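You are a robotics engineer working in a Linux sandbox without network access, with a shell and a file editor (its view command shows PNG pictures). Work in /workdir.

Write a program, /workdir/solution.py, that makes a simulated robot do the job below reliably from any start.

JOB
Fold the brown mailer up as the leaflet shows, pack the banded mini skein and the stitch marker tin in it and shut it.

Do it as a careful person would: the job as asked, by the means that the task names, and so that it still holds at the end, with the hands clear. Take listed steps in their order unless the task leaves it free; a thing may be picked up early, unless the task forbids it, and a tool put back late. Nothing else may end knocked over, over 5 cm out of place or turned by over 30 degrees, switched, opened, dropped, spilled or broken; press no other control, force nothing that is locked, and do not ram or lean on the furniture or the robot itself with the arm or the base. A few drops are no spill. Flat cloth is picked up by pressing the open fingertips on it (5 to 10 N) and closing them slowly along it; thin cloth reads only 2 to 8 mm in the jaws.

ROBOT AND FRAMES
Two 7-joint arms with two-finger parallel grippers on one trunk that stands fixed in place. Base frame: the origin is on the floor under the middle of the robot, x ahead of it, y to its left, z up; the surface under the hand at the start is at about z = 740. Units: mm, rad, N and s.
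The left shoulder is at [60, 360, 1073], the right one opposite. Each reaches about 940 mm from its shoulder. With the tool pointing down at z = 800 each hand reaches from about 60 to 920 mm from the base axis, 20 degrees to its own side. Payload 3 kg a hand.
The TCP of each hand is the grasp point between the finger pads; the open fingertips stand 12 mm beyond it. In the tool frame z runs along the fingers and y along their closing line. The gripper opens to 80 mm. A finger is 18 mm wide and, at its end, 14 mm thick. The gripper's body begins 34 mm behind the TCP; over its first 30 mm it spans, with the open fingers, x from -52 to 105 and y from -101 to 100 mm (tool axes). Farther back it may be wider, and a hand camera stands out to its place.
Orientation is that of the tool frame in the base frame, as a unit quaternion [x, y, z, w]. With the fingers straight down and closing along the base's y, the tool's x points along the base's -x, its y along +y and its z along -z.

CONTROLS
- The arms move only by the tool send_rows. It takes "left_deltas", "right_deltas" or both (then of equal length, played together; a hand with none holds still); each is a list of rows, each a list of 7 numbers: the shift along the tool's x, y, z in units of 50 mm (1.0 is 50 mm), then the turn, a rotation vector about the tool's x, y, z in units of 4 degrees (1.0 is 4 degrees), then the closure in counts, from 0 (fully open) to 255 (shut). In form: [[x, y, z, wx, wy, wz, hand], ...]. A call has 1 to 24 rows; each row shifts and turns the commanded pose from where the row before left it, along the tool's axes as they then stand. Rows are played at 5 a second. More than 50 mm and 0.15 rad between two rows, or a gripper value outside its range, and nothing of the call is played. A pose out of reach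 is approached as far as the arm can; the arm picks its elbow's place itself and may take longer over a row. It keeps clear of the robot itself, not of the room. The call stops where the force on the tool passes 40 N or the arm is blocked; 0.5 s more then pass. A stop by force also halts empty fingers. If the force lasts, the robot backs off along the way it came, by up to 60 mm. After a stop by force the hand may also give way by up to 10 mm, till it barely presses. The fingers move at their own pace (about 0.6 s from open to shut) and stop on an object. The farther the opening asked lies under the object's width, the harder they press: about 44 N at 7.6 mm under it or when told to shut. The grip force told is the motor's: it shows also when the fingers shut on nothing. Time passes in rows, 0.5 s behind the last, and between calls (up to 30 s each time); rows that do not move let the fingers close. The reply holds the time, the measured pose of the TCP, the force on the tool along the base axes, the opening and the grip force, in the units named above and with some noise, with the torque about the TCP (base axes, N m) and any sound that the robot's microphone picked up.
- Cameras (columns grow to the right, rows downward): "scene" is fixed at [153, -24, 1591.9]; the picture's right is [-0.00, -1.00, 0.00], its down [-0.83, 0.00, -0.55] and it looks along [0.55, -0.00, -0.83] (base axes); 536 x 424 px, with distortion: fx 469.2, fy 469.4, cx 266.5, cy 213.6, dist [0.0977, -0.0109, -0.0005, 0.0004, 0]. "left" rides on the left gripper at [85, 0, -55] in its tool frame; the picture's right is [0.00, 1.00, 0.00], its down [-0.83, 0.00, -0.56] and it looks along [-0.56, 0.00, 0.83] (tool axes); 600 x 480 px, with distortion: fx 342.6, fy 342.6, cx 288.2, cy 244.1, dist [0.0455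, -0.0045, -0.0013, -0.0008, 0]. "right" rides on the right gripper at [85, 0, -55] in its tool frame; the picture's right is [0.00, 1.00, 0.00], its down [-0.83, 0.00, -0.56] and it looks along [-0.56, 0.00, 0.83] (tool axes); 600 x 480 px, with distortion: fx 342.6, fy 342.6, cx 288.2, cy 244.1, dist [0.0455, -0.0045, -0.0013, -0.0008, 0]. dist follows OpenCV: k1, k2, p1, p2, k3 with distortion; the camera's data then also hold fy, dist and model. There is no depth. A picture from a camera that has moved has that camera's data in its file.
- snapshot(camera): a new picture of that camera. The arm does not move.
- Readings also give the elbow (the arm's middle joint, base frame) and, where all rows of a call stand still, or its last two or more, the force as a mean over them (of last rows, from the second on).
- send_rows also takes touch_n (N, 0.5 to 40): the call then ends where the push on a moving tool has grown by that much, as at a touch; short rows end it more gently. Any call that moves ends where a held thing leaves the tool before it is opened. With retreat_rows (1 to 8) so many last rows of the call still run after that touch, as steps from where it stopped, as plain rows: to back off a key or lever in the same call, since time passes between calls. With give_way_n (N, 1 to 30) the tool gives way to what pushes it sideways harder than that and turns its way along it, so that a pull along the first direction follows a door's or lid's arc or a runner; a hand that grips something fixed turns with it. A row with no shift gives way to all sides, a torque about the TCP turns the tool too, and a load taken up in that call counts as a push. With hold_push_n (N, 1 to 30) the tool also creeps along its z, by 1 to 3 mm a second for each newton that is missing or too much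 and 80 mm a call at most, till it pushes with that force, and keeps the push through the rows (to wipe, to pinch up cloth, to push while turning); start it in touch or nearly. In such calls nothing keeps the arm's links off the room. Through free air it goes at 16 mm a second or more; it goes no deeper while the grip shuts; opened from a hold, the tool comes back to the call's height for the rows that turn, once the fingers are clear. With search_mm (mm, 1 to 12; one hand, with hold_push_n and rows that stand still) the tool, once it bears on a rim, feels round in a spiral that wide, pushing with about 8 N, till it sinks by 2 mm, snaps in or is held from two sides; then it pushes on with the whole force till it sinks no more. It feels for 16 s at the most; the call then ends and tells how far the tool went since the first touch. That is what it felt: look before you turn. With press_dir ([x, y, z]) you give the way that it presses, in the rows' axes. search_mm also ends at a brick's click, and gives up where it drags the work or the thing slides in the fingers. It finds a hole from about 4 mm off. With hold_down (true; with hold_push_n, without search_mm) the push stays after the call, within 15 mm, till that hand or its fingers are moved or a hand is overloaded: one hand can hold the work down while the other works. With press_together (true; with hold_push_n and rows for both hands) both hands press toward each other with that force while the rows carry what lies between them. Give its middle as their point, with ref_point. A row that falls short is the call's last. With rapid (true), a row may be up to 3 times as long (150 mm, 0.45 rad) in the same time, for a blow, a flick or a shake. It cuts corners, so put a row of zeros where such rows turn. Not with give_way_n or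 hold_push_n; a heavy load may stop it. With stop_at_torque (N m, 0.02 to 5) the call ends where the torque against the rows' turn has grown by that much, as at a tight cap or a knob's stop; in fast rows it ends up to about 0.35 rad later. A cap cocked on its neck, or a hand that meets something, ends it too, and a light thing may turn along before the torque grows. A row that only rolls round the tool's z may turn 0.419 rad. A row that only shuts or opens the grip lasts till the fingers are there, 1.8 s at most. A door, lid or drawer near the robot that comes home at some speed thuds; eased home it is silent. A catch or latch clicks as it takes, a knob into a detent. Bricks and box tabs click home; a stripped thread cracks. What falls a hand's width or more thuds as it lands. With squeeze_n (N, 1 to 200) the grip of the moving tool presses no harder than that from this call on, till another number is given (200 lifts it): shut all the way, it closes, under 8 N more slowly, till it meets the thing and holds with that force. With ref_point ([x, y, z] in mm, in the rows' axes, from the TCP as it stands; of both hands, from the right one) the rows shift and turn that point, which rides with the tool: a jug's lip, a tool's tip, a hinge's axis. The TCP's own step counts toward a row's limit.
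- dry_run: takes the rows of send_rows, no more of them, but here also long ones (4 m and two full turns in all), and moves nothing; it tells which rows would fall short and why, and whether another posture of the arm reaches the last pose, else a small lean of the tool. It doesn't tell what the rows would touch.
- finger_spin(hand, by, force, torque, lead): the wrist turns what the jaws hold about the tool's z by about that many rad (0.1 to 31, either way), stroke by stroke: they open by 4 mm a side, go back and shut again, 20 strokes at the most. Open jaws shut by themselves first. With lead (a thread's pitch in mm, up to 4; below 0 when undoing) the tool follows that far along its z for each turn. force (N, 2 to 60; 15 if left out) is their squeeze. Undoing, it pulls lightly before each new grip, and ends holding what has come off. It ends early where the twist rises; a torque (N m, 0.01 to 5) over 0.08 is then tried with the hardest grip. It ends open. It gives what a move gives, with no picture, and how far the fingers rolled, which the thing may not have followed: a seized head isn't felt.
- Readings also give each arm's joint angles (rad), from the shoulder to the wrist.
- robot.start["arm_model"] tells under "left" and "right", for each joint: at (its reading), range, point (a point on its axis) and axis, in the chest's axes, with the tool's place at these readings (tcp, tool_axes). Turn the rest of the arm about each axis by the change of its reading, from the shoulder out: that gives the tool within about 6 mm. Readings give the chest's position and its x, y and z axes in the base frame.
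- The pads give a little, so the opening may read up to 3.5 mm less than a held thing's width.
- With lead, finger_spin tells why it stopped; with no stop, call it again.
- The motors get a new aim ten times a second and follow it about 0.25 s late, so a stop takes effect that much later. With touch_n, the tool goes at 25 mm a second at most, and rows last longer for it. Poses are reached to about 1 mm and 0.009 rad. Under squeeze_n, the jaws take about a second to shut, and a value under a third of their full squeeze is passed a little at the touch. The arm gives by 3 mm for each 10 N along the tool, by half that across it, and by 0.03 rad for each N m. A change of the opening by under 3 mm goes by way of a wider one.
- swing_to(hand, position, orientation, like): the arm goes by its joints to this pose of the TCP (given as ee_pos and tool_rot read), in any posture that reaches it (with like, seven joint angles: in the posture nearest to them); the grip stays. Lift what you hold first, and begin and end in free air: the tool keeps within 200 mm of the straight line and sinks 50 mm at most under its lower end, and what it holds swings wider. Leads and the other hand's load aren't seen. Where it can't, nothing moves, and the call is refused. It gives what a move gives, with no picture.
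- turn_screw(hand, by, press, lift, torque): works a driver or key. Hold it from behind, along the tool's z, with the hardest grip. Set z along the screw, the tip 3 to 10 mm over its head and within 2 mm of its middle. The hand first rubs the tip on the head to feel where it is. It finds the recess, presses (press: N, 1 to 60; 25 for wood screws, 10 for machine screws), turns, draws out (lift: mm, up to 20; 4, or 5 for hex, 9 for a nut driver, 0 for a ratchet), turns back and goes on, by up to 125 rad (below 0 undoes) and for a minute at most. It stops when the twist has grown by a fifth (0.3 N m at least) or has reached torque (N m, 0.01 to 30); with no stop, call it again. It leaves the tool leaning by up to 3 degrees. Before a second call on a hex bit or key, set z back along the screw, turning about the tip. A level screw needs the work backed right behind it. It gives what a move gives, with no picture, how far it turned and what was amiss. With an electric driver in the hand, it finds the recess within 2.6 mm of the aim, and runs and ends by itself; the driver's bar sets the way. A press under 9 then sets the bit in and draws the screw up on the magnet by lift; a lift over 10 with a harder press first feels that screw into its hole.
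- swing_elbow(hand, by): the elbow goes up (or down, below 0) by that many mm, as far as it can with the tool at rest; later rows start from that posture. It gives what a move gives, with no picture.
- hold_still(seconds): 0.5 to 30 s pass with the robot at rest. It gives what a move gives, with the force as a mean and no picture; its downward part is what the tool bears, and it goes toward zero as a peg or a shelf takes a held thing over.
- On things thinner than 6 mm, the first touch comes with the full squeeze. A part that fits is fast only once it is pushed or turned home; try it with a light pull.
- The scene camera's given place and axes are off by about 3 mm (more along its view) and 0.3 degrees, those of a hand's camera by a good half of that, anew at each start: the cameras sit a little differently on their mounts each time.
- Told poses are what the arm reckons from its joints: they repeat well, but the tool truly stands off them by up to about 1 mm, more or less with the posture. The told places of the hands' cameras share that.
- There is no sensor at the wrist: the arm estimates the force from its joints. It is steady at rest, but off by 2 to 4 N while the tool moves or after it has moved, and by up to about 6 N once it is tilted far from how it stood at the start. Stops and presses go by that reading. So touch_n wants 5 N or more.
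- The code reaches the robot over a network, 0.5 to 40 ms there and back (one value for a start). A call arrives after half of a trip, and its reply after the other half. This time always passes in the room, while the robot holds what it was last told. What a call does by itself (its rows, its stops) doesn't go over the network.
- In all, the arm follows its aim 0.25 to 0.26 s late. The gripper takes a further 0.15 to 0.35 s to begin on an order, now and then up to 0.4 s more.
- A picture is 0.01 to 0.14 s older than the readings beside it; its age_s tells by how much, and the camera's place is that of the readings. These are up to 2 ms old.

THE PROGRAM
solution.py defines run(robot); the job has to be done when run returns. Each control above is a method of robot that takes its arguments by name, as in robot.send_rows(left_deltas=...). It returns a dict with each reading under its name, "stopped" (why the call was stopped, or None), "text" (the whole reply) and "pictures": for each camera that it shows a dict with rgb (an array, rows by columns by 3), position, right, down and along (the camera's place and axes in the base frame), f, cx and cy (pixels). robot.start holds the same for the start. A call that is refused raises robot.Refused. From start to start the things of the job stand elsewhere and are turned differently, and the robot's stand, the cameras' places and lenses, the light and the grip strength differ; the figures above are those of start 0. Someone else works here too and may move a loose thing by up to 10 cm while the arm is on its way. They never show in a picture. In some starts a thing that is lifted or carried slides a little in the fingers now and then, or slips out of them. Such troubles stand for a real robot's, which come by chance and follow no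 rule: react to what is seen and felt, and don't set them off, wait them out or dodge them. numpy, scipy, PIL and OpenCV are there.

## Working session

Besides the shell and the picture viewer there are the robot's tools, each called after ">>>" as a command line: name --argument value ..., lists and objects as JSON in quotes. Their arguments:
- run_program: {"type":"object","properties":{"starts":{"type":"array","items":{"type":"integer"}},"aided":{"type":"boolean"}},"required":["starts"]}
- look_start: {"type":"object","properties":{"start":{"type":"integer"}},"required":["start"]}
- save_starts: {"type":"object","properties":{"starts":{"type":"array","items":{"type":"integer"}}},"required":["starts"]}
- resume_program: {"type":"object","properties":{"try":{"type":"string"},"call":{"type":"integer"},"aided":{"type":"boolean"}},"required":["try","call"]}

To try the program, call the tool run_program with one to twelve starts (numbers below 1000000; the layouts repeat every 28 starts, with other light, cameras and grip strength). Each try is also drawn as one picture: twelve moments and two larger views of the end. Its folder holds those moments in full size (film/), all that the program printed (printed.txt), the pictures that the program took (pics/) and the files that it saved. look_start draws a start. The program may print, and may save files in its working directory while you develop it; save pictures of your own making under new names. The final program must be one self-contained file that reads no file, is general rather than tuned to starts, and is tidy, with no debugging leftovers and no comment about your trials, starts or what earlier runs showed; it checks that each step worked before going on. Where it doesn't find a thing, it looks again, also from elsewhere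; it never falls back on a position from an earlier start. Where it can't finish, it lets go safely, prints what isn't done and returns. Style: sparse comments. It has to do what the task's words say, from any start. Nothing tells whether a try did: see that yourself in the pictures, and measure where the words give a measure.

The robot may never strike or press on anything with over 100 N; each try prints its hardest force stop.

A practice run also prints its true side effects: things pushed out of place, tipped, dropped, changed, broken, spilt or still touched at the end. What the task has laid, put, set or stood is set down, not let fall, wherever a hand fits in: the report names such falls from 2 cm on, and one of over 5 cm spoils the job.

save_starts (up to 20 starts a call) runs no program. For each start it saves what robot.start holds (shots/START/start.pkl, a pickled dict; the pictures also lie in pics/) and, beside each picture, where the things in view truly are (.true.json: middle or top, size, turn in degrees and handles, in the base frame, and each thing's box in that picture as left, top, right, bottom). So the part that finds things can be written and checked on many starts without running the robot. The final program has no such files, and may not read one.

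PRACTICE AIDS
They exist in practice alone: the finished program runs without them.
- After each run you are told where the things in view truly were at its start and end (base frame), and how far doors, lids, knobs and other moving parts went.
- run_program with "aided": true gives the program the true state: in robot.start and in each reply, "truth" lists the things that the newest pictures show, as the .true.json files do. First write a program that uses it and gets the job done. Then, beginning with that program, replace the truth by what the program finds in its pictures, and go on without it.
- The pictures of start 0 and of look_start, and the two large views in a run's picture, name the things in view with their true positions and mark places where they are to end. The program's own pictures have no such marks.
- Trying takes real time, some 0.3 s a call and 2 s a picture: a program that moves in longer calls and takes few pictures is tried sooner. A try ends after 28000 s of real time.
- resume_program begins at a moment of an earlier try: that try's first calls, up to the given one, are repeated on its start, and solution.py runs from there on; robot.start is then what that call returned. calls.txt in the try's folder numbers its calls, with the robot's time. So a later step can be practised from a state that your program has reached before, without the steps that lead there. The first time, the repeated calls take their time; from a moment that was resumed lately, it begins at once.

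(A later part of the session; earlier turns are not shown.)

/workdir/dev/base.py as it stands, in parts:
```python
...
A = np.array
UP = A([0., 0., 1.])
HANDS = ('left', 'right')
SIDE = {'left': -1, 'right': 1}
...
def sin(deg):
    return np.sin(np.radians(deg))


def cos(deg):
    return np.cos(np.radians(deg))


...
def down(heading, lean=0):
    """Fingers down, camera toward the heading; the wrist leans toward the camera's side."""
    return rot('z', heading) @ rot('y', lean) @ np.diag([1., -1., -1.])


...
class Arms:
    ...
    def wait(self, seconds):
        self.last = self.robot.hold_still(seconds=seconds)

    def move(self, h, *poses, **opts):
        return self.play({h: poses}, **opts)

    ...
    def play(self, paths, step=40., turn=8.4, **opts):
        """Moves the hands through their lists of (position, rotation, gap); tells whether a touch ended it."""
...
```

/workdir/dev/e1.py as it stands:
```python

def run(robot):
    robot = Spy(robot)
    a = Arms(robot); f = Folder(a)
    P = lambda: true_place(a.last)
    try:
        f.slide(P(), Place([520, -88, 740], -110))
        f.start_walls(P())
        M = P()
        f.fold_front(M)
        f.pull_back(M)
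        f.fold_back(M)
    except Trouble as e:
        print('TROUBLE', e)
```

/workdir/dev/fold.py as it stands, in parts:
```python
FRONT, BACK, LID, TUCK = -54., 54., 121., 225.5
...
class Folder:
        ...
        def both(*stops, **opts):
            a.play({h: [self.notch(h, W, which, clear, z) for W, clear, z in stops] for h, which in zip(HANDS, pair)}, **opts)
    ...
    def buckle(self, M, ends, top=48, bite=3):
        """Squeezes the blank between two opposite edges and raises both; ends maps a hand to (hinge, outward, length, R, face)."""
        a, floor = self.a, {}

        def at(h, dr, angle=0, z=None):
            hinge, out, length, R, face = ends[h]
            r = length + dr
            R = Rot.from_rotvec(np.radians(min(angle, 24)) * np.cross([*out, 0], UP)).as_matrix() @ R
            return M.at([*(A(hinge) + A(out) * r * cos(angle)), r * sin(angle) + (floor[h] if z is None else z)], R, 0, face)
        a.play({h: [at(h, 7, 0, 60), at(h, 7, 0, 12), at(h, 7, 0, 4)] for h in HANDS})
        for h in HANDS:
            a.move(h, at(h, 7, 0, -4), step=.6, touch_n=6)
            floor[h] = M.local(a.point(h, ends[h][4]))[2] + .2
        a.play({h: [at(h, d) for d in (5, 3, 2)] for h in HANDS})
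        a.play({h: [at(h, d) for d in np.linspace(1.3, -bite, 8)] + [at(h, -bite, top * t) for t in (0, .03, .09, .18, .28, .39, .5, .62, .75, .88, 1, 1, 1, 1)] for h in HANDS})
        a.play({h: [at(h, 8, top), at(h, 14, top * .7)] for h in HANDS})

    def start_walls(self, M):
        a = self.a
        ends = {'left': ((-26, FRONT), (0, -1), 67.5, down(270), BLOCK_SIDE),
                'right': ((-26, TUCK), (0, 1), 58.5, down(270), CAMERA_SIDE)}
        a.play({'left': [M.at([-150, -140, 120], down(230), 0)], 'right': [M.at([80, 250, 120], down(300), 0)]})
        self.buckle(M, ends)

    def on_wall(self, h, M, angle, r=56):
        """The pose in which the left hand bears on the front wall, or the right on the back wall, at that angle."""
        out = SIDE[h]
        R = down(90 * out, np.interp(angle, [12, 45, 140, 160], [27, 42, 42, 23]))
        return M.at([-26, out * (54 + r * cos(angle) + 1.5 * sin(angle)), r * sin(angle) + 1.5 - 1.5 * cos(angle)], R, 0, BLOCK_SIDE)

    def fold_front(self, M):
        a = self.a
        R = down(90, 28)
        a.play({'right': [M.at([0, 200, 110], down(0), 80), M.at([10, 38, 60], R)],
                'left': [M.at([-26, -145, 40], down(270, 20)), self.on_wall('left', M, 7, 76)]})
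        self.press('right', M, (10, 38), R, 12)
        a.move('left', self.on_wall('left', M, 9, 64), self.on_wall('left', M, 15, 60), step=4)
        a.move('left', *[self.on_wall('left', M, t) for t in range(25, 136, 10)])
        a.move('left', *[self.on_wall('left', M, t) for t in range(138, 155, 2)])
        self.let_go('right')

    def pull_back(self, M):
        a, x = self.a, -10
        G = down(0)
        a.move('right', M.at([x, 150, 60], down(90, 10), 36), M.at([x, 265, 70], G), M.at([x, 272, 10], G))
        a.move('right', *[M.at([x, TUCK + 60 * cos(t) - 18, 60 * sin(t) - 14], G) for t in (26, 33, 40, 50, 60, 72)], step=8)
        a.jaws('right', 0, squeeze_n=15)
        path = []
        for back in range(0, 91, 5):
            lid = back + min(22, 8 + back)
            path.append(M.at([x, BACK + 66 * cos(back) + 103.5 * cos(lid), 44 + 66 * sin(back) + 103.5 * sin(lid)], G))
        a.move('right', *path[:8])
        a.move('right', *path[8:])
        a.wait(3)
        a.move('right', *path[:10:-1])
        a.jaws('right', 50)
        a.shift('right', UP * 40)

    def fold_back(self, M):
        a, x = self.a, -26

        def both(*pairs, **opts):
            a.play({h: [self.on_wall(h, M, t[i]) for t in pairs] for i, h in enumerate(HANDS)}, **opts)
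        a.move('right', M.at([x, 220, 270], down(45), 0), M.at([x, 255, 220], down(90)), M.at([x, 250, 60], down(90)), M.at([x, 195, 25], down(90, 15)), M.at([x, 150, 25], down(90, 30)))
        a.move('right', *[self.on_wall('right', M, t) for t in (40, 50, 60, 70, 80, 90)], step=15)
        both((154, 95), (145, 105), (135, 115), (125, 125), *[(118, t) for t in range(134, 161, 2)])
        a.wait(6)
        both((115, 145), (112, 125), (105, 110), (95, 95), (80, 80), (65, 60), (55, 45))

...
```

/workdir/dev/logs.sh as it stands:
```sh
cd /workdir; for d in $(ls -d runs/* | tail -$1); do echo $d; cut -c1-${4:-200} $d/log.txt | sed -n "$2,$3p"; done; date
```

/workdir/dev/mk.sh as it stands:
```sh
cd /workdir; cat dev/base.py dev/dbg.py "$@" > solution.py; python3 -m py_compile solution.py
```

>>> run_program --starts '[27,55]' --aided true

```text
start 27: the program ran to its end; ended at 24 s after 11 calls; force stops 1, the hardest at 40 N; side effects: yarn box front is still touched; yarn box flap is still touched; picture: runs/027_start27/film.png
truly, at the start (base frame, mm): brown mailer middle [535.0, -109.0, 741.0], turned -112.0 degrees; banded mini skein middle [793.0, 150.0, 752.0], turned 133.0 degrees; brown mailer inside top [539.0, -111.0, 743.0], turned -112.0 degrees; stitch marker tin middle [324.0, -184.0, 749.0], turned -124.0 degrees; brown mailer right inner wall middle [461.0, -295.0, 741.0], turned to 0.0 degrees (shut 90.0, open 0.0); brown mailer right wall top middle [475.0, -261.0, 741.0], turned to 0.0 degrees (shut 90.0, open 0.0); brown mailer right outer wall middle [488.0, -227.0, 741.0], turned to -0.0 degrees (shut 90.0, open 0.0); brown mailer right front ear middle [413.0, -183.0, 741.0], turned to -0.0 degrees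 (shut 90.0, open 0.0); brown mailer right back ear middle [573.0, -247.0, 741.0], turned to 0.0 degrees (shut 90.0, open 0.0); brown mailer left inner wall middle [609.0, 77.0, 741.0], turned to 0.0 degrees (shut 90.0, open 0.0); brown mailer left wall top middle [596.0, 43.0, 741.0], turned to 0.0 degrees (shut 90.0, open 0.0); brown mailer front wall middle [454.0, -77.0, 741.0], turned to 0.0 degrees (shut 90.0, open 0.0); brown mailer right lid wing middle [657.0, -272.0, 741.0], turned to 0.0 degrees (shut 90.0, open 0.0); brown mailer left outer wall middle [582.0, 9.0, 741.0], turned to -0.0 degrees (shut 90.0, open 0.0); brown mailer back wall middle [617.0, -141.0, 741.0], turned to -0.0 degrees (shut 90.0, open 0.0); brown mailer left front ear middle [497.0, 29.0, 741.0], turned to -0.0 degrees (shut 90.0, open 0.0)
truly, at the end (base frame, mm): brown mailer middle [523.0, -90.0, 746.0], turned -111.0 degrees; banded mini skein middle [793.0, 150.0, 752.0], turned 133.0 degrees; stitch marker tin middle [324.0, -184.0, 749.0], turned -124.0 degrees; brown mailer tuck flap middle [760.0, -181.0, 758.0], turned to 8.1 degrees (shut 90.0, open 0.0); brown mailer front wall middle [442.0, -59.0, 755.0], turned to 4.9 degrees (shut 90.0, open 0.0); brown mailer left front ear middle [484.0, 47.0, 755.0], turned to 0.3 degrees (shut 90.0, open 0.0); brown mailer lid middle [684.0, -152.0, 746.0], turned to 5.5 degrees (shut 90.0, open 0.0); brown mailer left lid wing middle [722.0, -52.0, 746.0], turned to 0.1 degrees (shut 90.0, open 0.0); brown mailer right front ear middle [402.0, -166.0, 755.0], turned to 0.0 degrees (shut 90.0, open 0.0); brown mailer left outer wall middle [568.0, 29.0, 746.0], turned to 0.1 degrees (shut 90.0, open 0.0); mailer leaflet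 middle [899.0, -317.0, 873.0], turned -135.0 degrees; brown mailer right lid wing middle [646.0, -252.0, 746.0], turned to 0.0 degrees (shut 90.0, open 0.0); brown mailer left wall top middle [581.0, 63.0, 746.0], turned to 0.0 degrees (shut 90.0, open 0.0); brown mailer right outer wall middle [477.0, -209.0, 746.0], turned to 0.1 degrees (shut 90.0, open 0.0); brown mailer back wall middle [604.0, -121.0, 742.0], turned to 4.3 degrees (shut 90.0, open 0.0); brown mailer left inner wall middle [594.0, 97.0, 746.0], turned to 0.0 degrees (shut 90.0, open 0.0)
truly, parts that move: brown mailer right inner wall turns from 90 (shut) to 0 (open) degrees: 0 at the start, 0 to 0 on the way, 0 at the end; brown mailer right wall top turns from 90 (shut) to 0 (open) degrees: 0 at the start, 0 to 0.1 on the way, 0.1 at the end; brown mailer right outer wall turns from 90 (shut) to 0 (open) degrees: -0 at the start, -0 to 0.1 on the way, 0.1 at the end; brown mailer right front ear turns from 90 (shut) to 0 (open) degrees: -0 at the start, -0 to -0 on the way, 0 at the end; brown mailer right back ear turns from 90 (shut) to 0 (open) degrees: 0 at the start, 0 to 0 on the way, 0 at the end; brown mailer left inner wall turns from 90 (shut) to 0 (open) degrees: 0 at the start, 0 to 0 on the way, 0 at the end; brown mailer left wall top turns from 90 (shut) to 0 (open) degrees: 0 at the start, 0 to 0 on the way, 0 at the end; brown mailer front wall turns from 90 (shut) to 0 (open) degrees: 0 at the start, 0 to 4.9 on the way, 4.9 at the end

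start 55: the program ran to its end; ended at 24 s after 11 calls; force stops 0; side effects: yarn box front is still touched; yarn box flap is still touched; picture: runs/027_start55/film.png
truly, at the start (base frame, mm): brown mailer middle [535.0, -109.0, 741.0], turned -112.0 degrees; banded mini skein middle [793.0, 150.0, 752.0], turned 133.0 degrees; brown mailer inside top [539.0, -110.0, 743.0], turned -112.0 degrees; stitch marker tin middle [324.0, -184.0, 749.0], turned -124.0 degrees; brown mailer left inner wall middle [609.0, 77.0, 741.0], turned to 0.0 degrees (shut 90.0, open 0.0); brown mailer left wall top middle [596.0, 43.0, 741.0], turned to 0.0 degrees (shut 90.0, open 0.0); brown mailer left front ear middle [497.0, 29.0, 741.0], turned to -0.0 degrees (shut 90.0, open 0.0); brown mailer left outer wall middle [582.0, 9.0, 741.0], turned to -0.0 degrees (shut 90.0, open 0.0); brown mailer right inner wall middle [461.0, -295.0, 741.0], turned to 0.0 degrees (shut 90.0, open 0.0); brown mailer left back ear middle [657.0, -35.0, 741.0], turned to 0.0 degrees (shut 90.0, open 0.0); brown mailer right back ear middle [573.0, -246.0, 741.0], turned to 0.0 degrees (shut 90.0, open 0.0); brown mailer right wall top middle [475.0, -261.0, 741.0], turned to 0.0 degrees (shut 90.0, open 0.0); brown mailer right outer wall middle [488.0, -227.0, 741.0], turned to -0.0 degrees (shut 90.0, open 0.0); brown mailer right lid wing middle [657.0, -272.0, 741.0], turned to 0.0 degrees (shut 90.0, open 0.0); brown mailer front wall middle [454.0, -77.0, 741.0], turned to 0.0 degrees (shut 90.0, open 0.0); brown mailer right front ear middle [413.0, -183.0, 741.0], turned to -0.0 degrees (shut 90.0, open 0.0)
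truly, at the end (base frame, mm): brown mailer middle [523.0, -90.0, 746.0], turned -110.0 degrees; banded mini skein middle [793.0, 150.0, 752.0], turned 133.0 degrees; stitch marker tin middle [324.0, -184.0, 749.0], turned -124.0 degrees; brown mailer tuck flap middle [761.0, -179.0, 759.0], turned to 7.9 degrees (shut 90.0, open 0.0); brown mailer front wall middle [442.0, -60.0, 757.0], turned to 4.6 degrees (shut 90.0, open 0.0); brown mailer left front ear middle [483.0, 46.0, 756.0], turned to 0.0 degrees (shut 90.0, open 0.0); brown mailer lid middle [685.0, -151.0, 747.0], turned to 5.8 degrees (shut 90.0, open 0.0); brown mailer left lid wing middle [722.0, -51.0, 747.0], turned to 0.1 degrees (shut 90.0, open 0.0); brown mailer right front ear middle [403.0, -167.0, 756.0], turned to 0.0 degrees (shut 90.0, open 0.0); brown mailer left outer wall middle [568.0, 29.0, 746.0], turned to 0.0 degrees (shut 90.0, open 0.0); mailer leaflet middle [899.0, -317.0, 873.0], turned -135.0 degrees; brown mailer right lid wing middle [648.0, -251.0, 747.0], turned to 0.1 degrees (shut 90.0, open 0.0); brown mailer left wall top middle [580.0, 63.0, 746.0], turned to 0.0 degrees (shut 90.0, open 0.0); brown mailer right outer wall middle [479.0, -209.0, 746.0], turned to 0.0 degrees (shut 90.0, open 0.0); brown mailer back wall middle [605.0, -121.0, 742.0], turned to 4.9 degrees (shut 90.0, open 0.0); brown mailer left inner wall middle [593.0, 97.0, 746.0], turned to -0.0 degrees (shut 90.0, open 0.0)
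truly, parts that move: brown mailer left inner wall turns from 90 (shut) to 0 (open) degrees: 0 at the start, 0 to 0 on the way, -0 at the end; brown mailer left wall top turns from 90 (shut) to 0 (open) degrees: 0 at the start, 0 to 0 on the way, 0 at the end; brown mailer left front ear turns from 90 (shut) to 0 (open) degrees: -0 at the start, -0 to -0 on the way, 0 at the end; brown mailer left outer wall turns from 90 (shut) to 0 (open) degrees: -0 at the start, -0 to 0.1 on the way, 0 at the end; brown mailer right inner wall turns from 90 (shut) to 0 (open) degrees: 0 at the start, 0 to 0 on the way, 0 at the end; brown mailer left back ear turns from 90 (shut) to 0 (open) degrees: 0 at the start, 0 to 0 on the way, 0 at the end; brown mailer right back ear turns from 90 (shut) to 0 (open) degrees: 0 at the start, 0 to 0 on the way, -0 at the end; brown mailer right wall top turns from 90 (shut) to 0 (open) degrees: 0 at the start, 0 to 0 on the way, 0 at the end
```

```bash
cd /workdir; sh dev/logs.sh 2 11 50
```

```text
runs/027_start27
11 24s buckle l(-27 -129 22.8)F(1 -15 2)w0.0 r(-25 291 28.5)F(-0 16 -0)w0.0 F=5 B=4 lid=6 tuck=8 | 523 -90 746 y-111 t4 left hand out of reach, approached as far as the arm can: row 15 (row 15: the ar
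TROUBLE out of reach: row 15 (row 15: the arm would meet the other arm; short by 4.0 mm and 0.052 rad)
runs/027_start55
11 24s buckle l(-25 -128 24.6)F(-1 -15 -1)w0.0 r(-25 292 29.0)F(0 13 -2)w0.0 F=5 B=5 lid=6 tuck=8 | 523 -90 746 y-110 t5 left hand out of reach, approached as far as the arm can: row 15 (row 15: the a
TROUBLE out of reach: row 15 (row 15: the arm would meet the other arm; short by 4.0 mm and 0.052 rad)
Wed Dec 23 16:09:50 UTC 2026
```

```bash
cd /workdir; sh dev/logs.sh 2 7 10; python3 - <<'E'
s=open('dev/fold.py').read()
s=s.replace("""            R = Rot.from_rotvec(np.radians(min(angle, 24)) * np.cross([*out, 0], UP)).as_matrix() @ R
""","")
i=s.index("        a.play({h: [at(h, d) for d in np.linspace(1.3")
j=s.index("        a.play({h: [at(h, 8, top)")
s=s[:i]+'''        a.play({h: [at(h, d) for d in np.linspace(1.3, -bite, 6)] for h in HANDS})
        for h in HANDS:
            a.move(h, *[at(h, -bite, top * t) for t in (.03, .08, .15, .23, .31, .4, .5, .6, .7, .8, .9, 1)])
'''+s[j:]
s=s.replace("bite=3","bite=2.2").replace("top=48","top=45")
open('dev/fold.py','w').write(s)
E
sh dev/mk.sh dev/fold.py dev/e1.py
```

```text
runs/027_start27
7 13s buckle l(-26 -138 3.4)F(1 -0 0)w0.0 r(-26 300 3.6)F(1 1 1)w0.0  | 524 -89 742 y-111 t0 
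8 15s buckle l(-26 -138 0.0)F(1 -0 0)w14.0  | 524 -89 742 y-111 t0 stopped in row 8 (left hand): the force on the tool passed its limit at 40 N (the readings are from after the stop); the commanded
9 18s buckle r(-27 301 -0.1)F(1 0 2)w0.0  | 524 -89 742 y-111 t0 touch
10 19s buckle l(-26 -133 0.3)F(0 -1 1)w0.0 r(-27 296 0.0)F(0 1 -0)w0.0  | 524 -89 742 y-111 t0 
runs/027_start55
7 13s buckle l(-25 -138 3.2)F(-1 -2 1)w0.0 r(-26 301 4.1)F(0 -2 2)w0.0  | 524 -90 742 y-110 t0 
8 16s buckle l(-26 -138 0.2)F(-1 -2 -0)w0.0  | 524 -90 742 y-110 t0 touch
9 19s buckle r(-26 301 0.1)F(0 -2 2)w0.0  | 524 -90 742 y-110 t0 touch
10 20s buckle l(-26 -133 0.3)F(-1 -2 -0)w0.0 r(-26 296 0.0)F(-0 -1 1)w0.0  | 524 -90 742 y-110 t0 
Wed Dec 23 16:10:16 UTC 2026
```

>>> run_program --starts '[27,55]' --aided true

```text
start 27: the program ran to its end; ended at 87 s after 36 calls; force stops 0; side effects: none; picture: runs/028_start27/film.png
truly, at the start (base frame, mm): brown mailer middle [535.0, -109.0, 741.0], turned -112.0 degrees; banded mini skein middle [793.0, 150.0, 752.0], turned 133.0 degrees; brown mailer inside top [539.0, -111.0, 743.0], turned -112.0 degrees; stitch marker tin middle [324.0, -184.0, 749.0], turned -124.0 degrees; brown mailer right inner wall middle [461.0, -295.0, 741.0], turned to 0.0 degrees (shut 90.0, open 0.0); brown mailer right wall top middle [475.0, -261.0, 741.0], turned to 0.0 degrees (shut 90.0, open 0.0); brown mailer right outer wall middle [488.0, -227.0, 741.0], turned to -0.0 degrees (shut 90.0, open 0.0); brown mailer right front ear middle [413.0, -183.0, 741.0], turned to -0.0 degrees (shut 90.0, open 0.0); brown mailer right back ear middle [573.0, -247.0, 741.0], turned to 0.0 degrees (shut 90.0, open 0.0); brown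 mailer left inner wall middle [609.0, 77.0, 741.0], turned to 0.0 degrees (shut 90.0, open 0.0); brown mailer left wall top middle [596.0, 43.0, 741.0], turned to 0.0 degrees (shut 90.0, open 0.0); brown mailer front wall middle [454.0, -77.0, 741.0], turned to 0.0 degrees (shut 90.0, open 0.0); brown mailer right lid wing middle [657.0, -272.0, 741.0], turned to 0.0 degrees (shut 90.0, open 0.0); brown mailer left outer wall middle [582.0, 9.0, 741.0], turned to -0.0 degrees (shut 90.0, open 0.0); brown mailer back wall middle [617.0, -141.0, 741.0], turned to -0.0 degrees (shut 90.0, open 0.0); brown mailer left front ear middle [497.0, 29.0, 741.0], turned to -0.0 degrees (shut 90.0, open 0.0)
truly, at the end (base frame, mm): brown mailer middle [546.0, -97.0, 741.0], turned -112.0 degrees; banded mini skein middle [793.0, 150.0, 752.0], turned 133.0 degrees; brown mailer inside top [550.0, -98.0, 743.0], turned -112.0 degrees; stitch marker tin middle [324.0, -184.0, 749.0], turned -124.0 degrees; brown mailer back wall middle [628.0, -130.0, 742.0], turned to 0.0 degrees (shut 90.0, open 0.0); brown mailer front wall middle [495.0, -76.0, 775.0], turned to 86.7 degrees (shut 90.0, open 0.0); brown mailer left back ear middle [669.0, -23.0, 742.0], turned to 0.2 degrees (shut 90.0, open 0.0); brown mailer lid middle [707.0, -162.0, 742.0], turned to -0.0 degrees (shut 90.0, open 0.0); brown mailer left front ear middle [534.0, 31.0, 773.0], turned to -8.7 degrees (shut 90.0, open 0.0); brown mailer left lid wing middle [747.0, -63.0, 742.0], turned to 0.0 degrees (shut 90.0, open 0.0); brown mailer left outer wall middle [594.0, 21.0, 742.0], turned to 0.0 degrees (shut 90.0, open 0.0); brown mailer right back ear middle [583.0, -234.0, 742.0], turned to 0.2 degrees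 (shut 90.0, open 0.0); brown mailer right front ear middle [449.0, -179.0, 773.0], turned to -8.7 degrees (shut 90.0, open 0.0); brown mailer left wall top middle [608.0, 55.0, 742.0], turned to -0.0 degrees (shut 90.0, open 0.0); brown mailer tuck flap middle [783.0, -192.0, 747.0], turned to 10.4 degrees (shut 90.0, open 0.0); brown mailer right outer wall middle [499.0, -214.0, 741.0], turned to 0.0 degrees (shut 90.0, open 0.0)
truly, parts that move: brown mailer right inner wall turns from 90 (shut) to 0 (open) degrees: 0 at the start, 0 to 0 on the way, 0 at the end; brown mailer right wall top turns from 90 (shut) to 0 (open) degrees: 0 at the start, 0 to 0 on the way, 0 at the end; brown mailer right outer wall turns from 90 (shut) to 0 (open) degrees: -0 at the start, -0 to 0.5 on the way, 0 at the end; brown mailer right front ear turns from 90 (shut) to 0 (open) degrees: -0 at the start, -21.1 to -0 on the way, -8.7 at the end; brown mailer right back ear turns from 90 (shut) to 0 (open) degrees: 0 at the start, 0 to 0.3 on the way, 0.2 at the end; brown mailer left inner wall turns from 90 (shut) to 0 (open) degrees: 0 at the start, 0 to 0 on the way, -0 at the end; brown mailer left wall top turns from 90 (shut) to 0 (open) degrees: 0 at the start, 0 to 0 on the way, -0 at the end; brown mailer front wall turns from 90 (shut) to 0 (open) degrees: 0 at the start, 0 to 145.5 on the way, 86.7 at the end

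start 55: the program ran to its end; ended at 90 s after 36 calls; force stops 0; side effects: none; picture: runs/028_start55/film.png
truly, at the start (base frame, mm): brown mailer middle [535.0, -109.0, 741.0], turned -112.0 degrees; banded mini skein middle [793.0, 150.0, 752.0], turned 133.0 degrees; brown mailer inside top [539.0, -110.0, 743.0], turned -112.0 degrees; stitch marker tin middle [324.0, -184.0, 749.0], turned -124.0 degrees; brown mailer left inner wall middle [609.0, 77.0, 741.0], turned to 0.0 degrees (shut 90.0, open 0.0); brown mailer left wall top middle [596.0, 43.0, 741.0], turned to 0.0 degrees (shut 90.0, open 0.0); brown mailer left front ear middle [497.0, 29.0, 741.0], turned to -0.0 degrees (shut 90.0, open 0.0); brown mailer left outer wall middle [582.0, 9.0, 741.0], turned to -0.0 degrees (shut 90.0, open 0.0); brown mailer right inner wall middle [461.0, -295.0, 741.0], turned to 0.0 degrees (shut 90.0, open 0.0); brown mailer left back ear middle [657.0, -35.0, 741.0], turned to 0.0 degrees (shut 90.0, open 0.0); brown mailer right back ear middle [573.0, -246.0, 741.0], turned to 0.0 degrees (shut 90.0, open 0.0); brown mailer right wall top middle [475.0, -261.0, 741.0], turned to 0.0 degrees (shut 90.0, open 0.0); brown mailer right outer wall middle [488.0, -227.0, 741.0], turned to -0.0 degrees (shut 90.0, open 0.0); brown mailer right lid wing middle [657.0, -272.0, 741.0], turned to 0.0 degrees (shut 90.0, open 0.0); brown mailer front wall middle [454.0, -77.0, 741.0], turned to 0.0 degrees (shut 90.0, open 0.0); brown mailer right front ear middle [413.0, -183.0, 741.0], turned to -0.0 degrees (shut 90.0, open 0.0)
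truly, at the end (base frame, mm): brown mailer middle [538.0, -97.0, 741.0], turned -113.0 degrees; banded mini skein middle [793.0, 150.0, 752.0], turned 133.0 degrees; brown mailer inside top [542.0, -98.0, 743.0], turned -113.0 degrees; stitch marker tin middle [324.0, -184.0, 749.0], turned -124.0 degrees; brown mailer back wall middle [619.0, -131.0, 741.0], turned to -0.0 degrees (shut 90.0, open 0.0); brown mailer front wall middle [486.0, -75.0, 775.0], turned to 85.8 degrees (shut 90.0, open 0.0); brown mailer left back ear middle [661.0, -25.0, 742.0], turned to 0.3 degrees (shut 90.0, open 0.0); brown mailer lid middle [698.0, -164.0, 742.0], turned to 0.0 degrees (shut 90.0, open 0.0); brown mailer left front ear middle [527.0, 31.0, 773.0], turned to -6.7 degrees (shut 90.0, open 0.0); brown mailer left lid wing middle [739.0, -65.0, 742.0], turned to 0.1 degrees (shut 90.0, open 0.0); brown mailer left outer wall middle [587.0, 20.0, 741.0], turned to -0.0 degrees (shut 90.0, open 0.0); brown mailer right back ear middle [574.0, -235.0, 742.0], turned to 0.3 degrees (shut 90.0, open 0.0); brown mailer right front ear middle [440.0, -179.0, 773.0], turned to -6.7 degrees (shut 90.0, open 0.0); brown mailer left wall top middle [601.0, 54.0, 741.0], turned to 0.0 degrees (shut 90.0, open 0.0); brown mailer right lid wing middle [657.0, -262.0, 742.0], turned to 0.1 degrees (shut 90.0, open 0.0); brown mailer right outer wall middle [489.0, -214.0, 742.0], turned to 0.0 degrees (shut 90.0, open 0.0)
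truly, parts that move: brown mailer left inner wall turns from 90 (shut) to 0 (open) degrees: 0 at the start, 0 to 0 on the way, -0 at the end; brown mailer left wall top turns from 90 (shut) to 0 (open) degrees: 0 at the start, 0 to 0 on the way, 0 at the end; brown mailer left front ear turns from 90 (shut) to 0 (open) degrees: -0 at the start, -19.2 to 0.5 on the way, -6.7 at the end; brown mailer left outer wall turns from 90 (shut) to 0 (open) degrees: -0 at the start, -0 to 0.5 on the way, -0 at the end; brown mailer right inner wall turns from 90 (shut) to 0 (open) degrees: 0 at the start, 0 to 0 on the way, 0 at the end; brown mailer left back ear turns from 90 (shut) to 0 (open) degrees: 0 at the start, 0 to 0.3 on the way, 0.3 at the end; brown mailer right back ear turns from 90 (shut) to 0 (open) degrees: 0 at the start, 0 to 0.4 on the way, 0.3 at the end; brown mailer right wall top turns from 90 (shut) to 0 (open) degrees: 0 at the start, 0 to 0 on the way, -0 at the end
```

```bash
cd /workdir; sh dev/logs.sh 2 8 50
```

```text
runs/028_start27
8 16s buckle l(-27 -138 -0.2)F(1 -0 0)w0.0  | 524 -89 742 y-110 t0 touch
9 19s buckle r(-26 301 -0.1)F(-0 2 1)w0.0  | 524 -89 742 y-110 t0 touch
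10 20s buckle l(-28 -132 -0.1)F(1 -1 -0)w0.0 r(-27 296 -0.2)F(-0 1 2)w0.0  | 524 -89 742 y-110 t0 
11 22s buckle l(-25 -131 0.0)F(1 -7 2)w0.0 r(-31 294 0.9)F(0 9 -2)w0.0  | 523 -89 741 y-111 t0 
12 25s buckle l(-25 -112 46.7)F(1 -10 3)w0.0 F=43 | 523 -89 741 y-111 t0 
13 28s buckle r(-31 282 42.2)F(1 8 4)w0.0 F=44 lid=2 tuck=38 | 521 -89 741 y-111 t0 
14 29s buckle l(-28 -128 42.9)F(0 1 -1)w0.0 r(-27 301 37.3)F(0 0 0)w0.0 F=20 tuck=14 | 520 -88 742 y-110 t0 
15 34s fold_front l(-27 -137 6.0)F(-0 -0 0)w0.0 r(10 38 59.8)F(-0 1 -1)w79.8 F=20 | 520 -88 742 y-110 t0 
16 35s press r(10 39 11.2)F(0 -0 1)w79.8 F=20 | 520 -88 742 y-110 t0 
17 37s press r(10 39 7.0)F(1 -1 0)w79.8 F=20 | 520 -88 741 y-110 t0 touch
18 38s press r(10 39 6.7)F(3 -3 12)w79.8 F=20 | 520 -88 741 y-110 t0 
19 40s fold_front l(-25 -121 12.3)F(0 -2 -2)w0.0 F=21 | 521 -88 741 y-111 t0 
20 43s fold_front l(-25 -27 36.9)F(-2 -6 -1)w0.0 F=133 B=4 | 523 -88 745 y-111 t4 
21 45s fold_front l(-24 -21 27.4)F(-2 -9 8)w0.0 F=144 lfe=-21 rfe=-21 | 527 -89 741 y-111 t0 
22 46s let_go r(10 30 27.0)F(-0 0 -2)w79.8 F=146 lfe=-21 rfe=-21 | 528 -90 741 y-111 t0 
23 50s pull_back r(-14 264 10.5)F(-1 2 1)w36.1 F=145 tuck=7 lfe=-21 rfe=-21 | 528 -90 741 y-111 t0 
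24 52s pull_back r(-12 218 43.5)F(-1 2 0)w36.1 F=145 tuck=10 lfe=-21 rfe=-21 | 528 -90 741 y-111 t0 
25 55s pull_back r(-13 218 43.6)F(-1 1 -1)w0.0 F=145 tuck=10 lfe=-21 rfe=-21 | 528 -90 741 y-111 t0 
26 57s pull_back r(-11 157 168.9)F(2 1 0)w0.0 F=146 lfe=-21 rfe=-21 | 528 -90 741 y-111 t0 
27 60s pull_back r(-9 7 206.7)F(-0 2 1)w0.0 F=145 lfe=-21 rfe=-21 | 528 -90 741 y-111 t0 
28 63s pull_back F=145 lfe=-21 rfe=-21 | 528 -90 741 y-111 t0 
29 65s pull_back r(-11 107 199.5)F(1 -0 0)w0.0 F=145 lfe=-21 rfe=-21 | 528 -90 741 y-111 t0 
30 67s pull_back r(-11 107 199.7)F(-1 1 0)w50.1 F=145 lfe=-21 rfe=-21 | 528 -90 741 y-111 t0 
31 67s pull_back r(-10 107 239.6)F(1 1 -2)w50.1 F=146 lfe=-21 rfe=-21 | 528 -90 741 y-111 t0 
32 72s fold_back r(-28 142 26.3)F(-1 1 -1)w0.0 F=145 tuck=10 lfe=-21 rfe=-21 | 528 -90 741 y-111 t0 
33 74s fold_back r(-26 54 52.9)F(-0 2 -1)w0.0 F=145 lfe=-21 rfe=-21 | 528 -90 741 y-111 t0 
34 78s both l(-24 -64 46.1)F(-1 -0 -2)w0.0 r(-25 -18 19.6)F(-0 1 -0)w0.0 F=89 lfe=-9 rfe=-9 | 546 -97 742 y-112 t0 
35 85s fold_back F=89 lfe=-9 rfe=-9 | 546 -97 741 y-112 t0 
36 87s both l(-23 -122 41.5)F(-2 0 -1)w0.0 r(-28 74 34.1)F(-0 -2 1)w0.0 F=87 tuck=10 lfe=-9 rfe=-9 | 546 -97 741 y-112 t0 
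runs/028_start55
8 16s buckle l(-26 -138 0.1)F(-2 -2 -1)w0.0  | 524 -90 742 y-110 t0 touch
9 19s buckle r(-26 301 0.1)F(-0 -1 1)w0.0  | 524 -90 742 y-110 t0 touch
10 21s buckle l(-26 -133 0.2)F(-3 -1 -0)w0.0 r(-26 296 0.2)F(-0 -1 0)w0.0  | 524 -90 742 y-110 t0 
11 23s buckle l(-26 -130 0.2)F(-0 -6 1)w0.0 r(-26 295 0.5)F(-0 3 0)w0.0  | 523 -90 742 y-110 t0 
12 26s buckle l(-26 -113 46.6)F(-2 -11 2)w0.0 F=41 | 524 -91 742 y-110 t1 
13 29s buckle r(-28 287 39.7)F(1 -2 -0)w0.0 F=18 | 512 -87 741 y-110 t0 
14 30s buckle l(-27 -122 43.1)F(-2 -1 -1)w0.0 r(-28 309 39.0)F(-1 -1 1)w0.0 F=18 | 512 -87 741 y-110 t0 
15 35s fold_front l(-25 -138 6.2)F(-0 0 -1)w0.0 r(10 38 59.4)F(1 -2 2)w80.0 F=18 | 512 -87 741 y-110 t0 
16 36s press r(9 39 10.7)F(2 -1 2)w80.0 F=18 | 512 -87 741 y-110 t0 
17 38s press r(9 39 7.5)F(1 -1 2)w80.0 F=18 | 512 -87 741 y-110 t0 touch
18 39s press r(9 39 7.2)F(3 -5 13)w80.0 F=18 | 512 -87 741 y-110 t0 
19 41s fold_front l(-26 -122 12.4)F(-1 -3 -2)w0.0 F=21 | 513 -87 742 y-110 t0 
20 44s fold_front l(-25 -27 36.4)F(-1 -5 -1)w0.0 F=133 B=5 | 515 -87 746 y-110 t5 
21 46s fold_front l(-24 -23 27.0)F(-4 -10 6)w0.0 F=144 lfe=-19 rfe=-19 | 519 -88 741 y-113 t0 
22 47s let_go r(10 29 27.5)F(-1 -2 -0)w80.0 F=145 lfe=-19 rfe=-19 | 521 -89 741 y-112 t0 
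23 50s pull_back r(-22 263 10.0)F(-1 -1 2)w36.5 F=144 lfe=-18 rfe=-18 | 521 -89 741 y-113 t0 
24 53s pull_back r(-20 216 43.4)F(0 -0 -0)w36.5 F=144 lfe=-18 rfe=-18 | 521 -89 741 y-113 t0 
25 56s pull_back r(-20 216 43.9)F(1 0 0)w0.0 F=144 lfe=-18 rfe=-18 | 521 -89 741 y-113 t0 
26 58s pull_back r(-17 155 169.1)F(-1 1 -0)w0.0 F=144 lfe=-18 rfe=-18 | 521 -89 741 y-113 t0 
27 61s pull_back r(-9 6 206.9)F(2 -0 1)w0.0 F=144 lfe=-18 rfe=-18 | 521 -89 741 y-113 t0 
28 64s pull_back F=144 lfe=-18 rfe=-18 | 521 -89 741 y-113 t0 
29 66s pull_back r(-14 106 199.1)F(1 -2 1)w0.0 F=144 lfe=-18 rfe=-18 | 521 -89 741 y-113 t0 
30 68s pull_back r(-14 106 199.8)F(1 -1 0)w50.5 F=144 lfe=-18 rfe=-18 | 521 -89 741 y-113 t0 
31 69s pull_back r(-14 105 239.3)F(0 -1 -0)w50.5 F=144 lfe=-18 rfe=-18 | 521 -89 741 y-113 t0 
32 73s fold_back r(-32 140 26.1)F(0 -1 1)w0.0 F=144 lfe=-18 rfe=-18 | 521 -89 741 y-113 t0 
33 76s fold_back r(-29 52 52.8)F(1 -1 0)w0.0 F=144 lfe=-18 rfe=-18 | 521 -89 741 y-113 t0 
34 81s both l(-23 -65 46.2)F(-0 -1 -0)w0.0 r(-26 -18 18.9)F(-0 -1 2)w0.0 F=88 lfe=-7 rfe=-7 | 538 -97 742 y-113 t0 
35 88s fold_back F=88 lfe=-7 rfe=-7 | 538 -97 741 y-113 t0 
36 90s both l(-20 -123 40.8)F(0 -0 -1)w0.0 r(-30 72 34.1)F(1 -2 3)w0.0 F=86 lfe=-7 rfe=-7 | 538 -97 741 y-113 t0 
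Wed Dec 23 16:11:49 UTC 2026
```

```bash
cd /workdir; python3 - <<'E'
s=open('dev/fold.py').read()
i=s.index("        a.play({h: [at(h, d) for d in np.linspace(1.3")
j=s.index("    def start_walls")
s=s[:i]+'''        a.play({h: [at(h, d) for d in np.linspace(1.3, -bite, 6)] for h in HANDS})
        arc = top * A([.03, .08, .15, .23, .31, .4, .5, .6, .7, .8, .9, 1, 1, 1])
        a.move('left', *[at('left', -bite, t) for t in arc], at('left', 6, top), at('left', 10, 25), at('left', 6, 0, 6))
        stop = -ends['left'][2] * (1 - cos(23)) - bite
        a.move('left', *[at('left', d, 0, 6) for d in np.linspace(2, stop, 9)])
        a.move('right', *[at('right', -bite, t) for t in arc])
        a.play({'left': [at('left', 0, 0, 6), at('left', 8, 0, 6)], 'right': [at('right', 6, top), at('right', 14, 30)]})

'''+s[j:]
s=s.replace("top=45","top=50")
s=s.replace("def on_wall(self, h, M, angle, r=56):","def on_wall(self, h, M, angle, r=None):")
s=s.replace("""        out = SIDE[h]
        R = down(90 * out, np""","""        out, r = SIDE[h], r or np.interp(angle, [60, 160], [61, 50])
        R = down(90 * out, np""")
s=s.replace("M.at([10, 38, 60], R)]","M.at([22, 16, 60], R)]").replace("(10, 38), R, 12)","(22, 16), R, 14)")
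s=s.replace("down(90, 10), 36), M.at([x, 265, 70], G), M.at([x, 272, 10], G))","down(90, 10), 70), M.at([x, 255, 70], G), M.at([x, 255, 6], G))")
s=s.replace("M.at([x, TUCK + 60 * cos(t) - 18, 60 * sin(t) - 14], G) for t in (26, 33, 40, 50, 60, 72)], step=8)","M.at([x, TUCK + 60 * cos(t) - 35, 60 * sin(t) - 15], G) for t in (21, 27, 33, 40, 50, 60)], step=8)\n        a.move('right', M.at([x, TUCK, 44], G))")
open('dev/fold.py','w').write(s)
s=open('dev/e1.py').read()
s=s.replace("f.pull_back(M)","f.pull_back(P())").replace("f.fold_back(M)","f.fold_back(P())")
open('dev/e1.py','w').write(s)
E
sh dev/mk.sh dev/fold.py dev/e1.py
```

```text
(no output)
```

>>> run_program --starts '[55]' --aided true

```text
start 55: the program ran to its end; ended at 81 s after 34 calls; force stops 1, the hardest at 40 N; side effects: yarn box front is still touched; yarn box flap is still touched; picture: runs/029_start55/film.png
truly, at the start (base frame, mm): brown mailer middle [535.0, -109.0, 741.0], turned -112.0 degrees; banded mini skein middle [793.0, 150.0, 752.0], turned 133.0 degrees; brown mailer inside top [539.0, -110.0, 743.0], turned -112.0 degrees; stitch marker tin middle [324.0, -184.0, 749.0], turned -124.0 degrees; brown mailer left inner wall middle [609.0, 77.0, 741.0], turned to 0.0 degrees (shut 90.0, open 0.0); brown mailer left wall top middle [596.0, 43.0, 741.0], turned to 0.0 degrees (shut 90.0, open 0.0); brown mailer left front ear middle [497.0, 29.0, 741.0], turned to -0.0 degrees (shut 90.0, open 0.0); brown mailer left outer wall middle [582.0, 9.0, 741.0], turned to -0.0 degrees (shut 90.0, open 0.0); brown mailer right inner wall middle [461.0, -295.0, 741.0], turned to 0.0 degrees (shut 90.0, open 0.0); brown mailer left back ear middle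 [657.0, -35.0, 741.0], turned to 0.0 degrees (shut 90.0, open 0.0); brown mailer right back ear middle [573.0, -246.0, 741.0], turned to 0.0 degrees (shut 90.0, open 0.0); brown mailer right wall top middle [475.0, -261.0, 741.0], turned to 0.0 degrees (shut 90.0, open 0.0); brown mailer right outer wall middle [488.0, -227.0, 741.0], turned to -0.0 degrees (shut 90.0, open 0.0); brown mailer right lid wing middle [657.0, -272.0, 741.0], turned to 0.0 degrees (shut 90.0, open 0.0); brown mailer front wall middle [454.0, -77.0, 741.0], turned to 0.0 degrees (shut 90.0, open 0.0); brown mailer right front ear middle [413.0, -183.0, 741.0], turned to -0.0 degrees (shut 90.0, open 0.0)
truly, at the end (base frame, mm): brown mailer middle [516.0, -88.0, 741.0], turned -110.0 degrees; banded mini skein middle [793.0, 150.0, 752.0], turned 133.0 degrees; stitch marker tin middle [324.0, -184.0, 749.0], turned -124.0 degrees; brown mailer front wall middle [492.0, -79.0, 759.0], turned to 147.7 degrees (shut 90.0, open 0.0); brown mailer lid middle [662.0, -142.0, 785.0], turned to 46.4 degrees (shut 90.0, open 0.0); brown mailer tuck flap middle [700.0, -156.0, 854.0], turned to 28.2 degrees (shut 90.0, open 0.0); brown mailer left lid wing middle [699.0, -42.0, 785.0], turned to 0.1 degrees (shut 90.0, open 0.0); brown mailer left front ear middle [524.0, 27.0, 768.0], turned to -27.9 degrees (shut 90.0, open 0.0); brown mailer left outer wall middle [560.0, 31.0, 742.0], turned to 0.2 degrees (shut 90.0, open 0.0); brown mailer back wall middle [599.0, -119.0, 743.0], turned to 3.0 degrees (shut 90.0, open 0.0); brown mailer right front ear middle [447.0, -181.0, 768.0], turned to -27.9 degrees (shut 90.0, open 0.0); brown mailer right lid wing middle [625.0, -242.0, 785.0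], turned to 0.0 degrees (shut 90.0, open 0.0); brown mailer left back ear middle [636.0, -11.0, 743.0], turned to 0.8 degrees (shut 90.0, open 0.0); brown mailer left wall top middle [573.0, 65.0, 742.0], turned to -0.0 degrees (shut 90.0, open 0.0); brown mailer right outer wall middle [472.0, -208.0, 742.0], turned to 0.1 degrees (shut 90.0, open 0.0); brown mailer right back ear middle [558.0, -225.0, 743.0], turned to 0.6 degrees (shut 90.0, open 0.0)
truly, parts that move: brown mailer left inner wall turns from 90 (shut) to 0 (open) degrees: 0 at the start, 0 to 0 on the way, -0 at the end; brown mailer left wall top turns from 90 (shut) to 0 (open) degrees: 0 at the start, 0 to 0 on the way, -0 at the end; brown mailer left front ear turns from 90 (shut) to 0 (open) degrees: -0 at the start, -27.9 to 0.3 on the way, -27.9 at the end; brown mailer left outer wall turns from 90 (shut) to 0 (open) degrees: -0 at the start, -0 to 0.3 on the way, 0.2 at the end; brown mailer right inner wall turns from 90 (shut) to 0 (open) degrees: 0 at the start, 0 to 0 on the way, 0 at the end; brown mailer left back ear turns from 90 (shut) to 0 (open) degrees: 0 at the start, 0 to 0.8 on the way, 0.8 at the end; brown mailer right back ear turns from 90 (shut) to 0 (open) degrees: 0 at the start, 0 to 0.7 on the way, 0.6 at the end; brown mailer right wall top turns from 90 (shut) to 0 (open) degrees: 0 at the start, 0 to 0 on the way, 0 at the end
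```

```bash
cd /workdir; sh dev/logs.sh 1 11 50
```

```text
runs/029_start55
11 22s buckle l(-26 -130 0.1)F(-1 -8 1)w0.0 r(-26 295 0.7)F(-1 3 0)w0.0  | 523 -90 742 y-110 t0 
12 26s buckle l(-25 -133 6.6)F(-3 -1 2)w0.0 F=20 | 521 -88 742 y-110 t0 
13 28s buckle l(-25 -126 6.5)F(-5 -10 1)w0.0 F=20 | 524 -90 741 y-110 t0 
14 31s buckle r(-25 275 46.1)F(1 6 4)w0.0 F=20 tuck=48 | 524 -90 742 y-110 t0 
15 32s buckle l(-26 -137 6.3)F(-2 -0 -2)w0.0 r(-26 299 36.2)F(-1 1 2)w0.0 F=21 tuck=20 | 523 -90 742 y-110 t0 
16 37s fold_front l(-26 -139 5.6)F(-2 -1 0)w0.0 r(21 16 59.0)F(1 0 2)w80.0 F=21 | 523 -90 742 y-110 t0 
17 38s press r(21 17 10.5)F(-0 -3 2)w80.0 F=21 | 523 -90 742 y-110 t0 
18 40s press r(21 17 7.6)F(-0 -3 3)w80.0 F=21 | 523 -90 741 y-110 t0 touch
19 42s press r(21 17 7.4)F(2 -5 14)w80.0 F=21 | 523 -90 741 y-110 t0 
20 43s fold_front l(-26 -121 11.4)F(-1 -2 -1)w0.0 F=21 | 523 -90 741 y-110 t0 
21 46s fold_front l(-24 -27 36.1)F(-1 -4 3)w0.0 F=131 | 525 -89 741 y-111 t0 
22 49s fold_front l(-23 -20 27.1)F(-0 -7 13)w0.0 F=146 lfe=-23 rfe=-23 | 525 -89 741 y-111 t0 
23 49s let_go r(22 16 28.0)F(1 -2 0)w80.0 F=147 lfe=-24 rfe=-24 | 525 -89 741 y-111 t0 
24 53s pull_back r(-8 254 6.7)F(-1 -1 1)w69.9 F=147 tuck=20 lfe=-25 rfe=-25 | 526 -89 741 y-111 t0 
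25 56s pull_back r(-9 223 39.2)F(2 5 2)w70.5 F=147 tuck=58 lfe=-26 rfe=-26 | 525 -89 741 y-111 t0 
26 56s pull_back r(-9 226 45.1)F(1 2 -0)w70.5 F=147 lid=4 tuck=50 lfe=-26 rfe=-26 | 525 -89 741 y-111 t0 
27 62s pull_back r(-9 226 44.9)F(-0 1 3)w2.6 F=147 tuck=90 lfe=-26 rfe=-26 | 525 -89 741 y-111 t0 
28 64s pull_back r(-8 166 169.5)F(2 2 3)w2.9 F=148 B=38 lid=15 tuck=41 lfe=-27 rfe=-27 | 525 -89 741 y-111 t0 
29 67s pull_back r(-8 14 211.1)F(8 -2 12)w2.6 F=148 B=94 lid=15 tuck=-18 lfe=-27 rfe=-27 | 526 -89 742 y-111 t0 
30 71s pull_back F=148 B=94 lid=15 tuck=-18 lfe=-27 rfe=-27 | 526 -89 742 y-110 t0 
31 73s pull_back r(-7 115 203.7)F(2 2 9)w2.6 F=147 B=63 lid=8 tuck=20 lfe=-27 rfe=-27 | 526 -89 741 y-110 t0 
32 75s pull_back r(-7 115 204.7)F(-0 -0 -1)w50.2 F=148 B=63 lid=3 tuck=12 lfe=-27 rfe=-27 | 526 -89 741 y-110 t0 
33 76s pull_back r(-8 113 239.0)F(-1 -0 -1)w50.2 F=148 B=45 tuck=7 lfe=-27 rfe=-27 | 526 -89 741 y-110 t0 
34 81s fold_back r(-26 185 32.6)F(-0 2 4)w0.0 F=148 B=3 lid=46 tuck=28 lfe=-28 rfe=-28 | 516 -88 741 y-110 t0 stopped in row 21 (right hand): the force on the tool passed its limit at 40 N (the readin
TROUBLE stopped in row 21 (right hand): the force on the tool passed its limit at 40 N (the readings are from after the stop); the commanded pose is now the measured one
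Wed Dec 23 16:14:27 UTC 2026
```

```bash
cd /workdir; python3 - <<'E'
s=open('dev/fold.py').read()
s=s.replace("min(22, 8 + back)","min(15, 8 + back)").replace("BACK + 66 * cos(back) + 103.5 * cos(lid), 44 + 66 * sin(back) + 103.5 * sin(lid)","BACK + 67 * cos(back) + 104.5 * cos(lid), 45 + 67 * sin(back) + 104.5 * sin(lid)")
s=s.replace("range(0, 91, 5)","range(0, 96, 5)").replace("a.wait(3)","a.wait(2)")
i=s.index("        a.move('right', M.at([x, 220, 270]"); j=s.index("\n",i)
s=s[:i]+"        a.move('right', M.at([x, 230, 250], down(45), 0), M.at([x, 285, 190], down(90)), M.at([x, 285, 30], down(90)), M.at([x, 195, 25], down(90, 15)), M.at([x, 150, 25], down(90, 30)))"+s[j:]
s=s.replace("range(138, 155, 2)","range(138, 159, 2)").replace("both((154, 95)","both((158, 95)")
open('dev/fold.py','w').write(s)
E
sh dev/mk.sh dev/fold.py dev/e1.py
```

```text
(no output)
```

>>> run_program --starts '[55]' --aided true

```text
start 55: the program ran to its end; ended at 68 s after 29 calls; force stops 0; side effects: yarn box front is still touched; yarn box flap is still touched; picture: runs/030_start55/film.png
truly, at the start (base frame, mm): brown mailer middle [535.0, -109.0, 741.0], turned -112.0 degrees; banded mini skein middle [793.0, 150.0, 752.0], turned 133.0 degrees; brown mailer inside top [539.0, -110.0, 743.0], turned -112.0 degrees; stitch marker tin middle [324.0, -184.0, 749.0], turned -124.0 degrees; brown mailer left inner wall middle [609.0, 77.0, 741.0], turned to 0.0 degrees (shut 90.0, open 0.0); brown mailer left wall top middle [596.0, 43.0, 741.0], turned to 0.0 degrees (shut 90.0, open 0.0); brown mailer left front ear middle [497.0, 29.0, 741.0], turned to -0.0 degrees (shut 90.0, open 0.0); brown mailer left outer wall middle [582.0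, 9.0, 741.0], turned to -0.0 degrees (shut 90.0, open 0.0); brown mailer right inner wall middle [461.0, -295.0, 741.0], turned to 0.0 degrees (shut 90.0, open 0.0); brown mailer left back ear middle [657.0, -35.0, 741.0], turned to 0.0 degrees (shut 90.0, open 0.0); brown mailer right back ear middle [573.0, -246.0, 741.0], turned to 0.0 degrees (shut 90.0, open 0.0); brown mailer right wall top middle [475.0, -261.0, 741.0], turned to 0.0 degrees (shut 90.0, open 0.0); brown mailer right outer wall middle [488.0, -227.0, 741.0], turned to -0.0 degrees (shut 90.0, open 0.0); brown mailer right lid wing middle [657.0, -272.0, 741.0], turned to 0.0 degrees (shut 90.0, open 0.0); brown mailer front wall middle [454.0, -77.0, 741.0], turned to 0.0 degrees (shut 90.0, open 0.0); brown mailer right front ear middle [413.0, -183.0, 741.0], turned to -0.0 degrees (shut 90.0, open 0.0)
truly, at the end (base frame, mm): brown mailer middle [520.0, -88.0, 741.0], turned -110.0 degrees; banded mini skein middle [793.0, 150.0, 752.0], turned 133.0 degrees; brown mailer inside top [524.0, -90.0, 743.0], turned -110.0 degrees; stitch marker tin middle [324.0, -184.0, 749.0], turned -124.0 degrees; brown mailer tuck flap middle [539.0, -96.0, 940.0], turned to -12.0 degrees (shut 90.0, open 0.0); brown mailer front wall middle [498.0, -80.0, 756.0], turned to 154.5 degrees (shut 90.0, open 0.0); brown mailer back wall middle [567.0, -106.0, 775.0], turned to 96.7 degrees (shut 90.0, open 0.0); brown mailer left front ear middle [526.0, 21.0, 772.0], turned to -52.2 degrees (shut 90.0, open 0.0); brown mailer lid middle [552.0, -100.0, 859.0], turned to 7.0 degrees (shut 90.0, open 0.0); brown mailer left outer wall middle [565.0, 31.0, 742.0], turned to 0.4 degrees (shut 90.0, open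 0.0); brown mailer left back ear middle [607.0, 1.0, 773.0], turned to 0.5 degrees (shut 90.0, open 0.0); brown mailer right front ear middle [452.0, -175.0, 772.0], turned to -52.2 degrees (shut 90.0, open 0.0); brown mailer left lid wing middle [589.0, 0.0, 859.0], turned to 0.2 degrees (shut 90.0, open 0.0); brown mailer left wall top middle [577.0, 65.0, 742.0], turned to -0.0 degrees (shut 90.0, open 0.0); brown mailer right back ear middle [527.0, -213.0, 773.0], turned to 0.2 degrees (shut 90.0, open 0.0); brown mailer right outer wall middle [476.0, -207.0, 742.0], turned to 0.1 degrees (shut 90.0, open 0.0)
truly, parts that move: brown mailer left inner wall turns from 90 (shut) to 0 (open) degrees: 0 at the start, 0 to 0 on the way, 0 at the end; brown mailer left wall top turns from 90 (shut) to 0 (open) degrees: 0 at the start, 0 to 0 on the way, -0 at the end; brown mailer left front ear turns from 90 (shut) to 0 (open) degrees: -0 at the start, -52.2 to -0 on the way, -52.2 at the end; brown mailer left outer wall turns from 90 (shut) to 0 (open) degrees: -0 at the start, -0 to 0.4 on the way, 0.4 at the end; brown mailer right inner wall turns from 90 (shut) to 0 (open) degrees: 0 at the start, 0 to 0 on the way, 0 at the end; brown mailer left back ear turns from 90 (shut) to 0 (open) degrees: 0 at the start, 0 to 0.5 on the way, 0.5 at the end; brown mailer right back ear turns from 90 (shut) to 0 (open) degrees: 0 at the start, 0 to 0.2 on the way, 0.2 at the end; brown mailer right wall top turns from 90 (shut) to 0 (open) degrees: 0 at the start, 0 to 0 on the way, 0 at the end
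```

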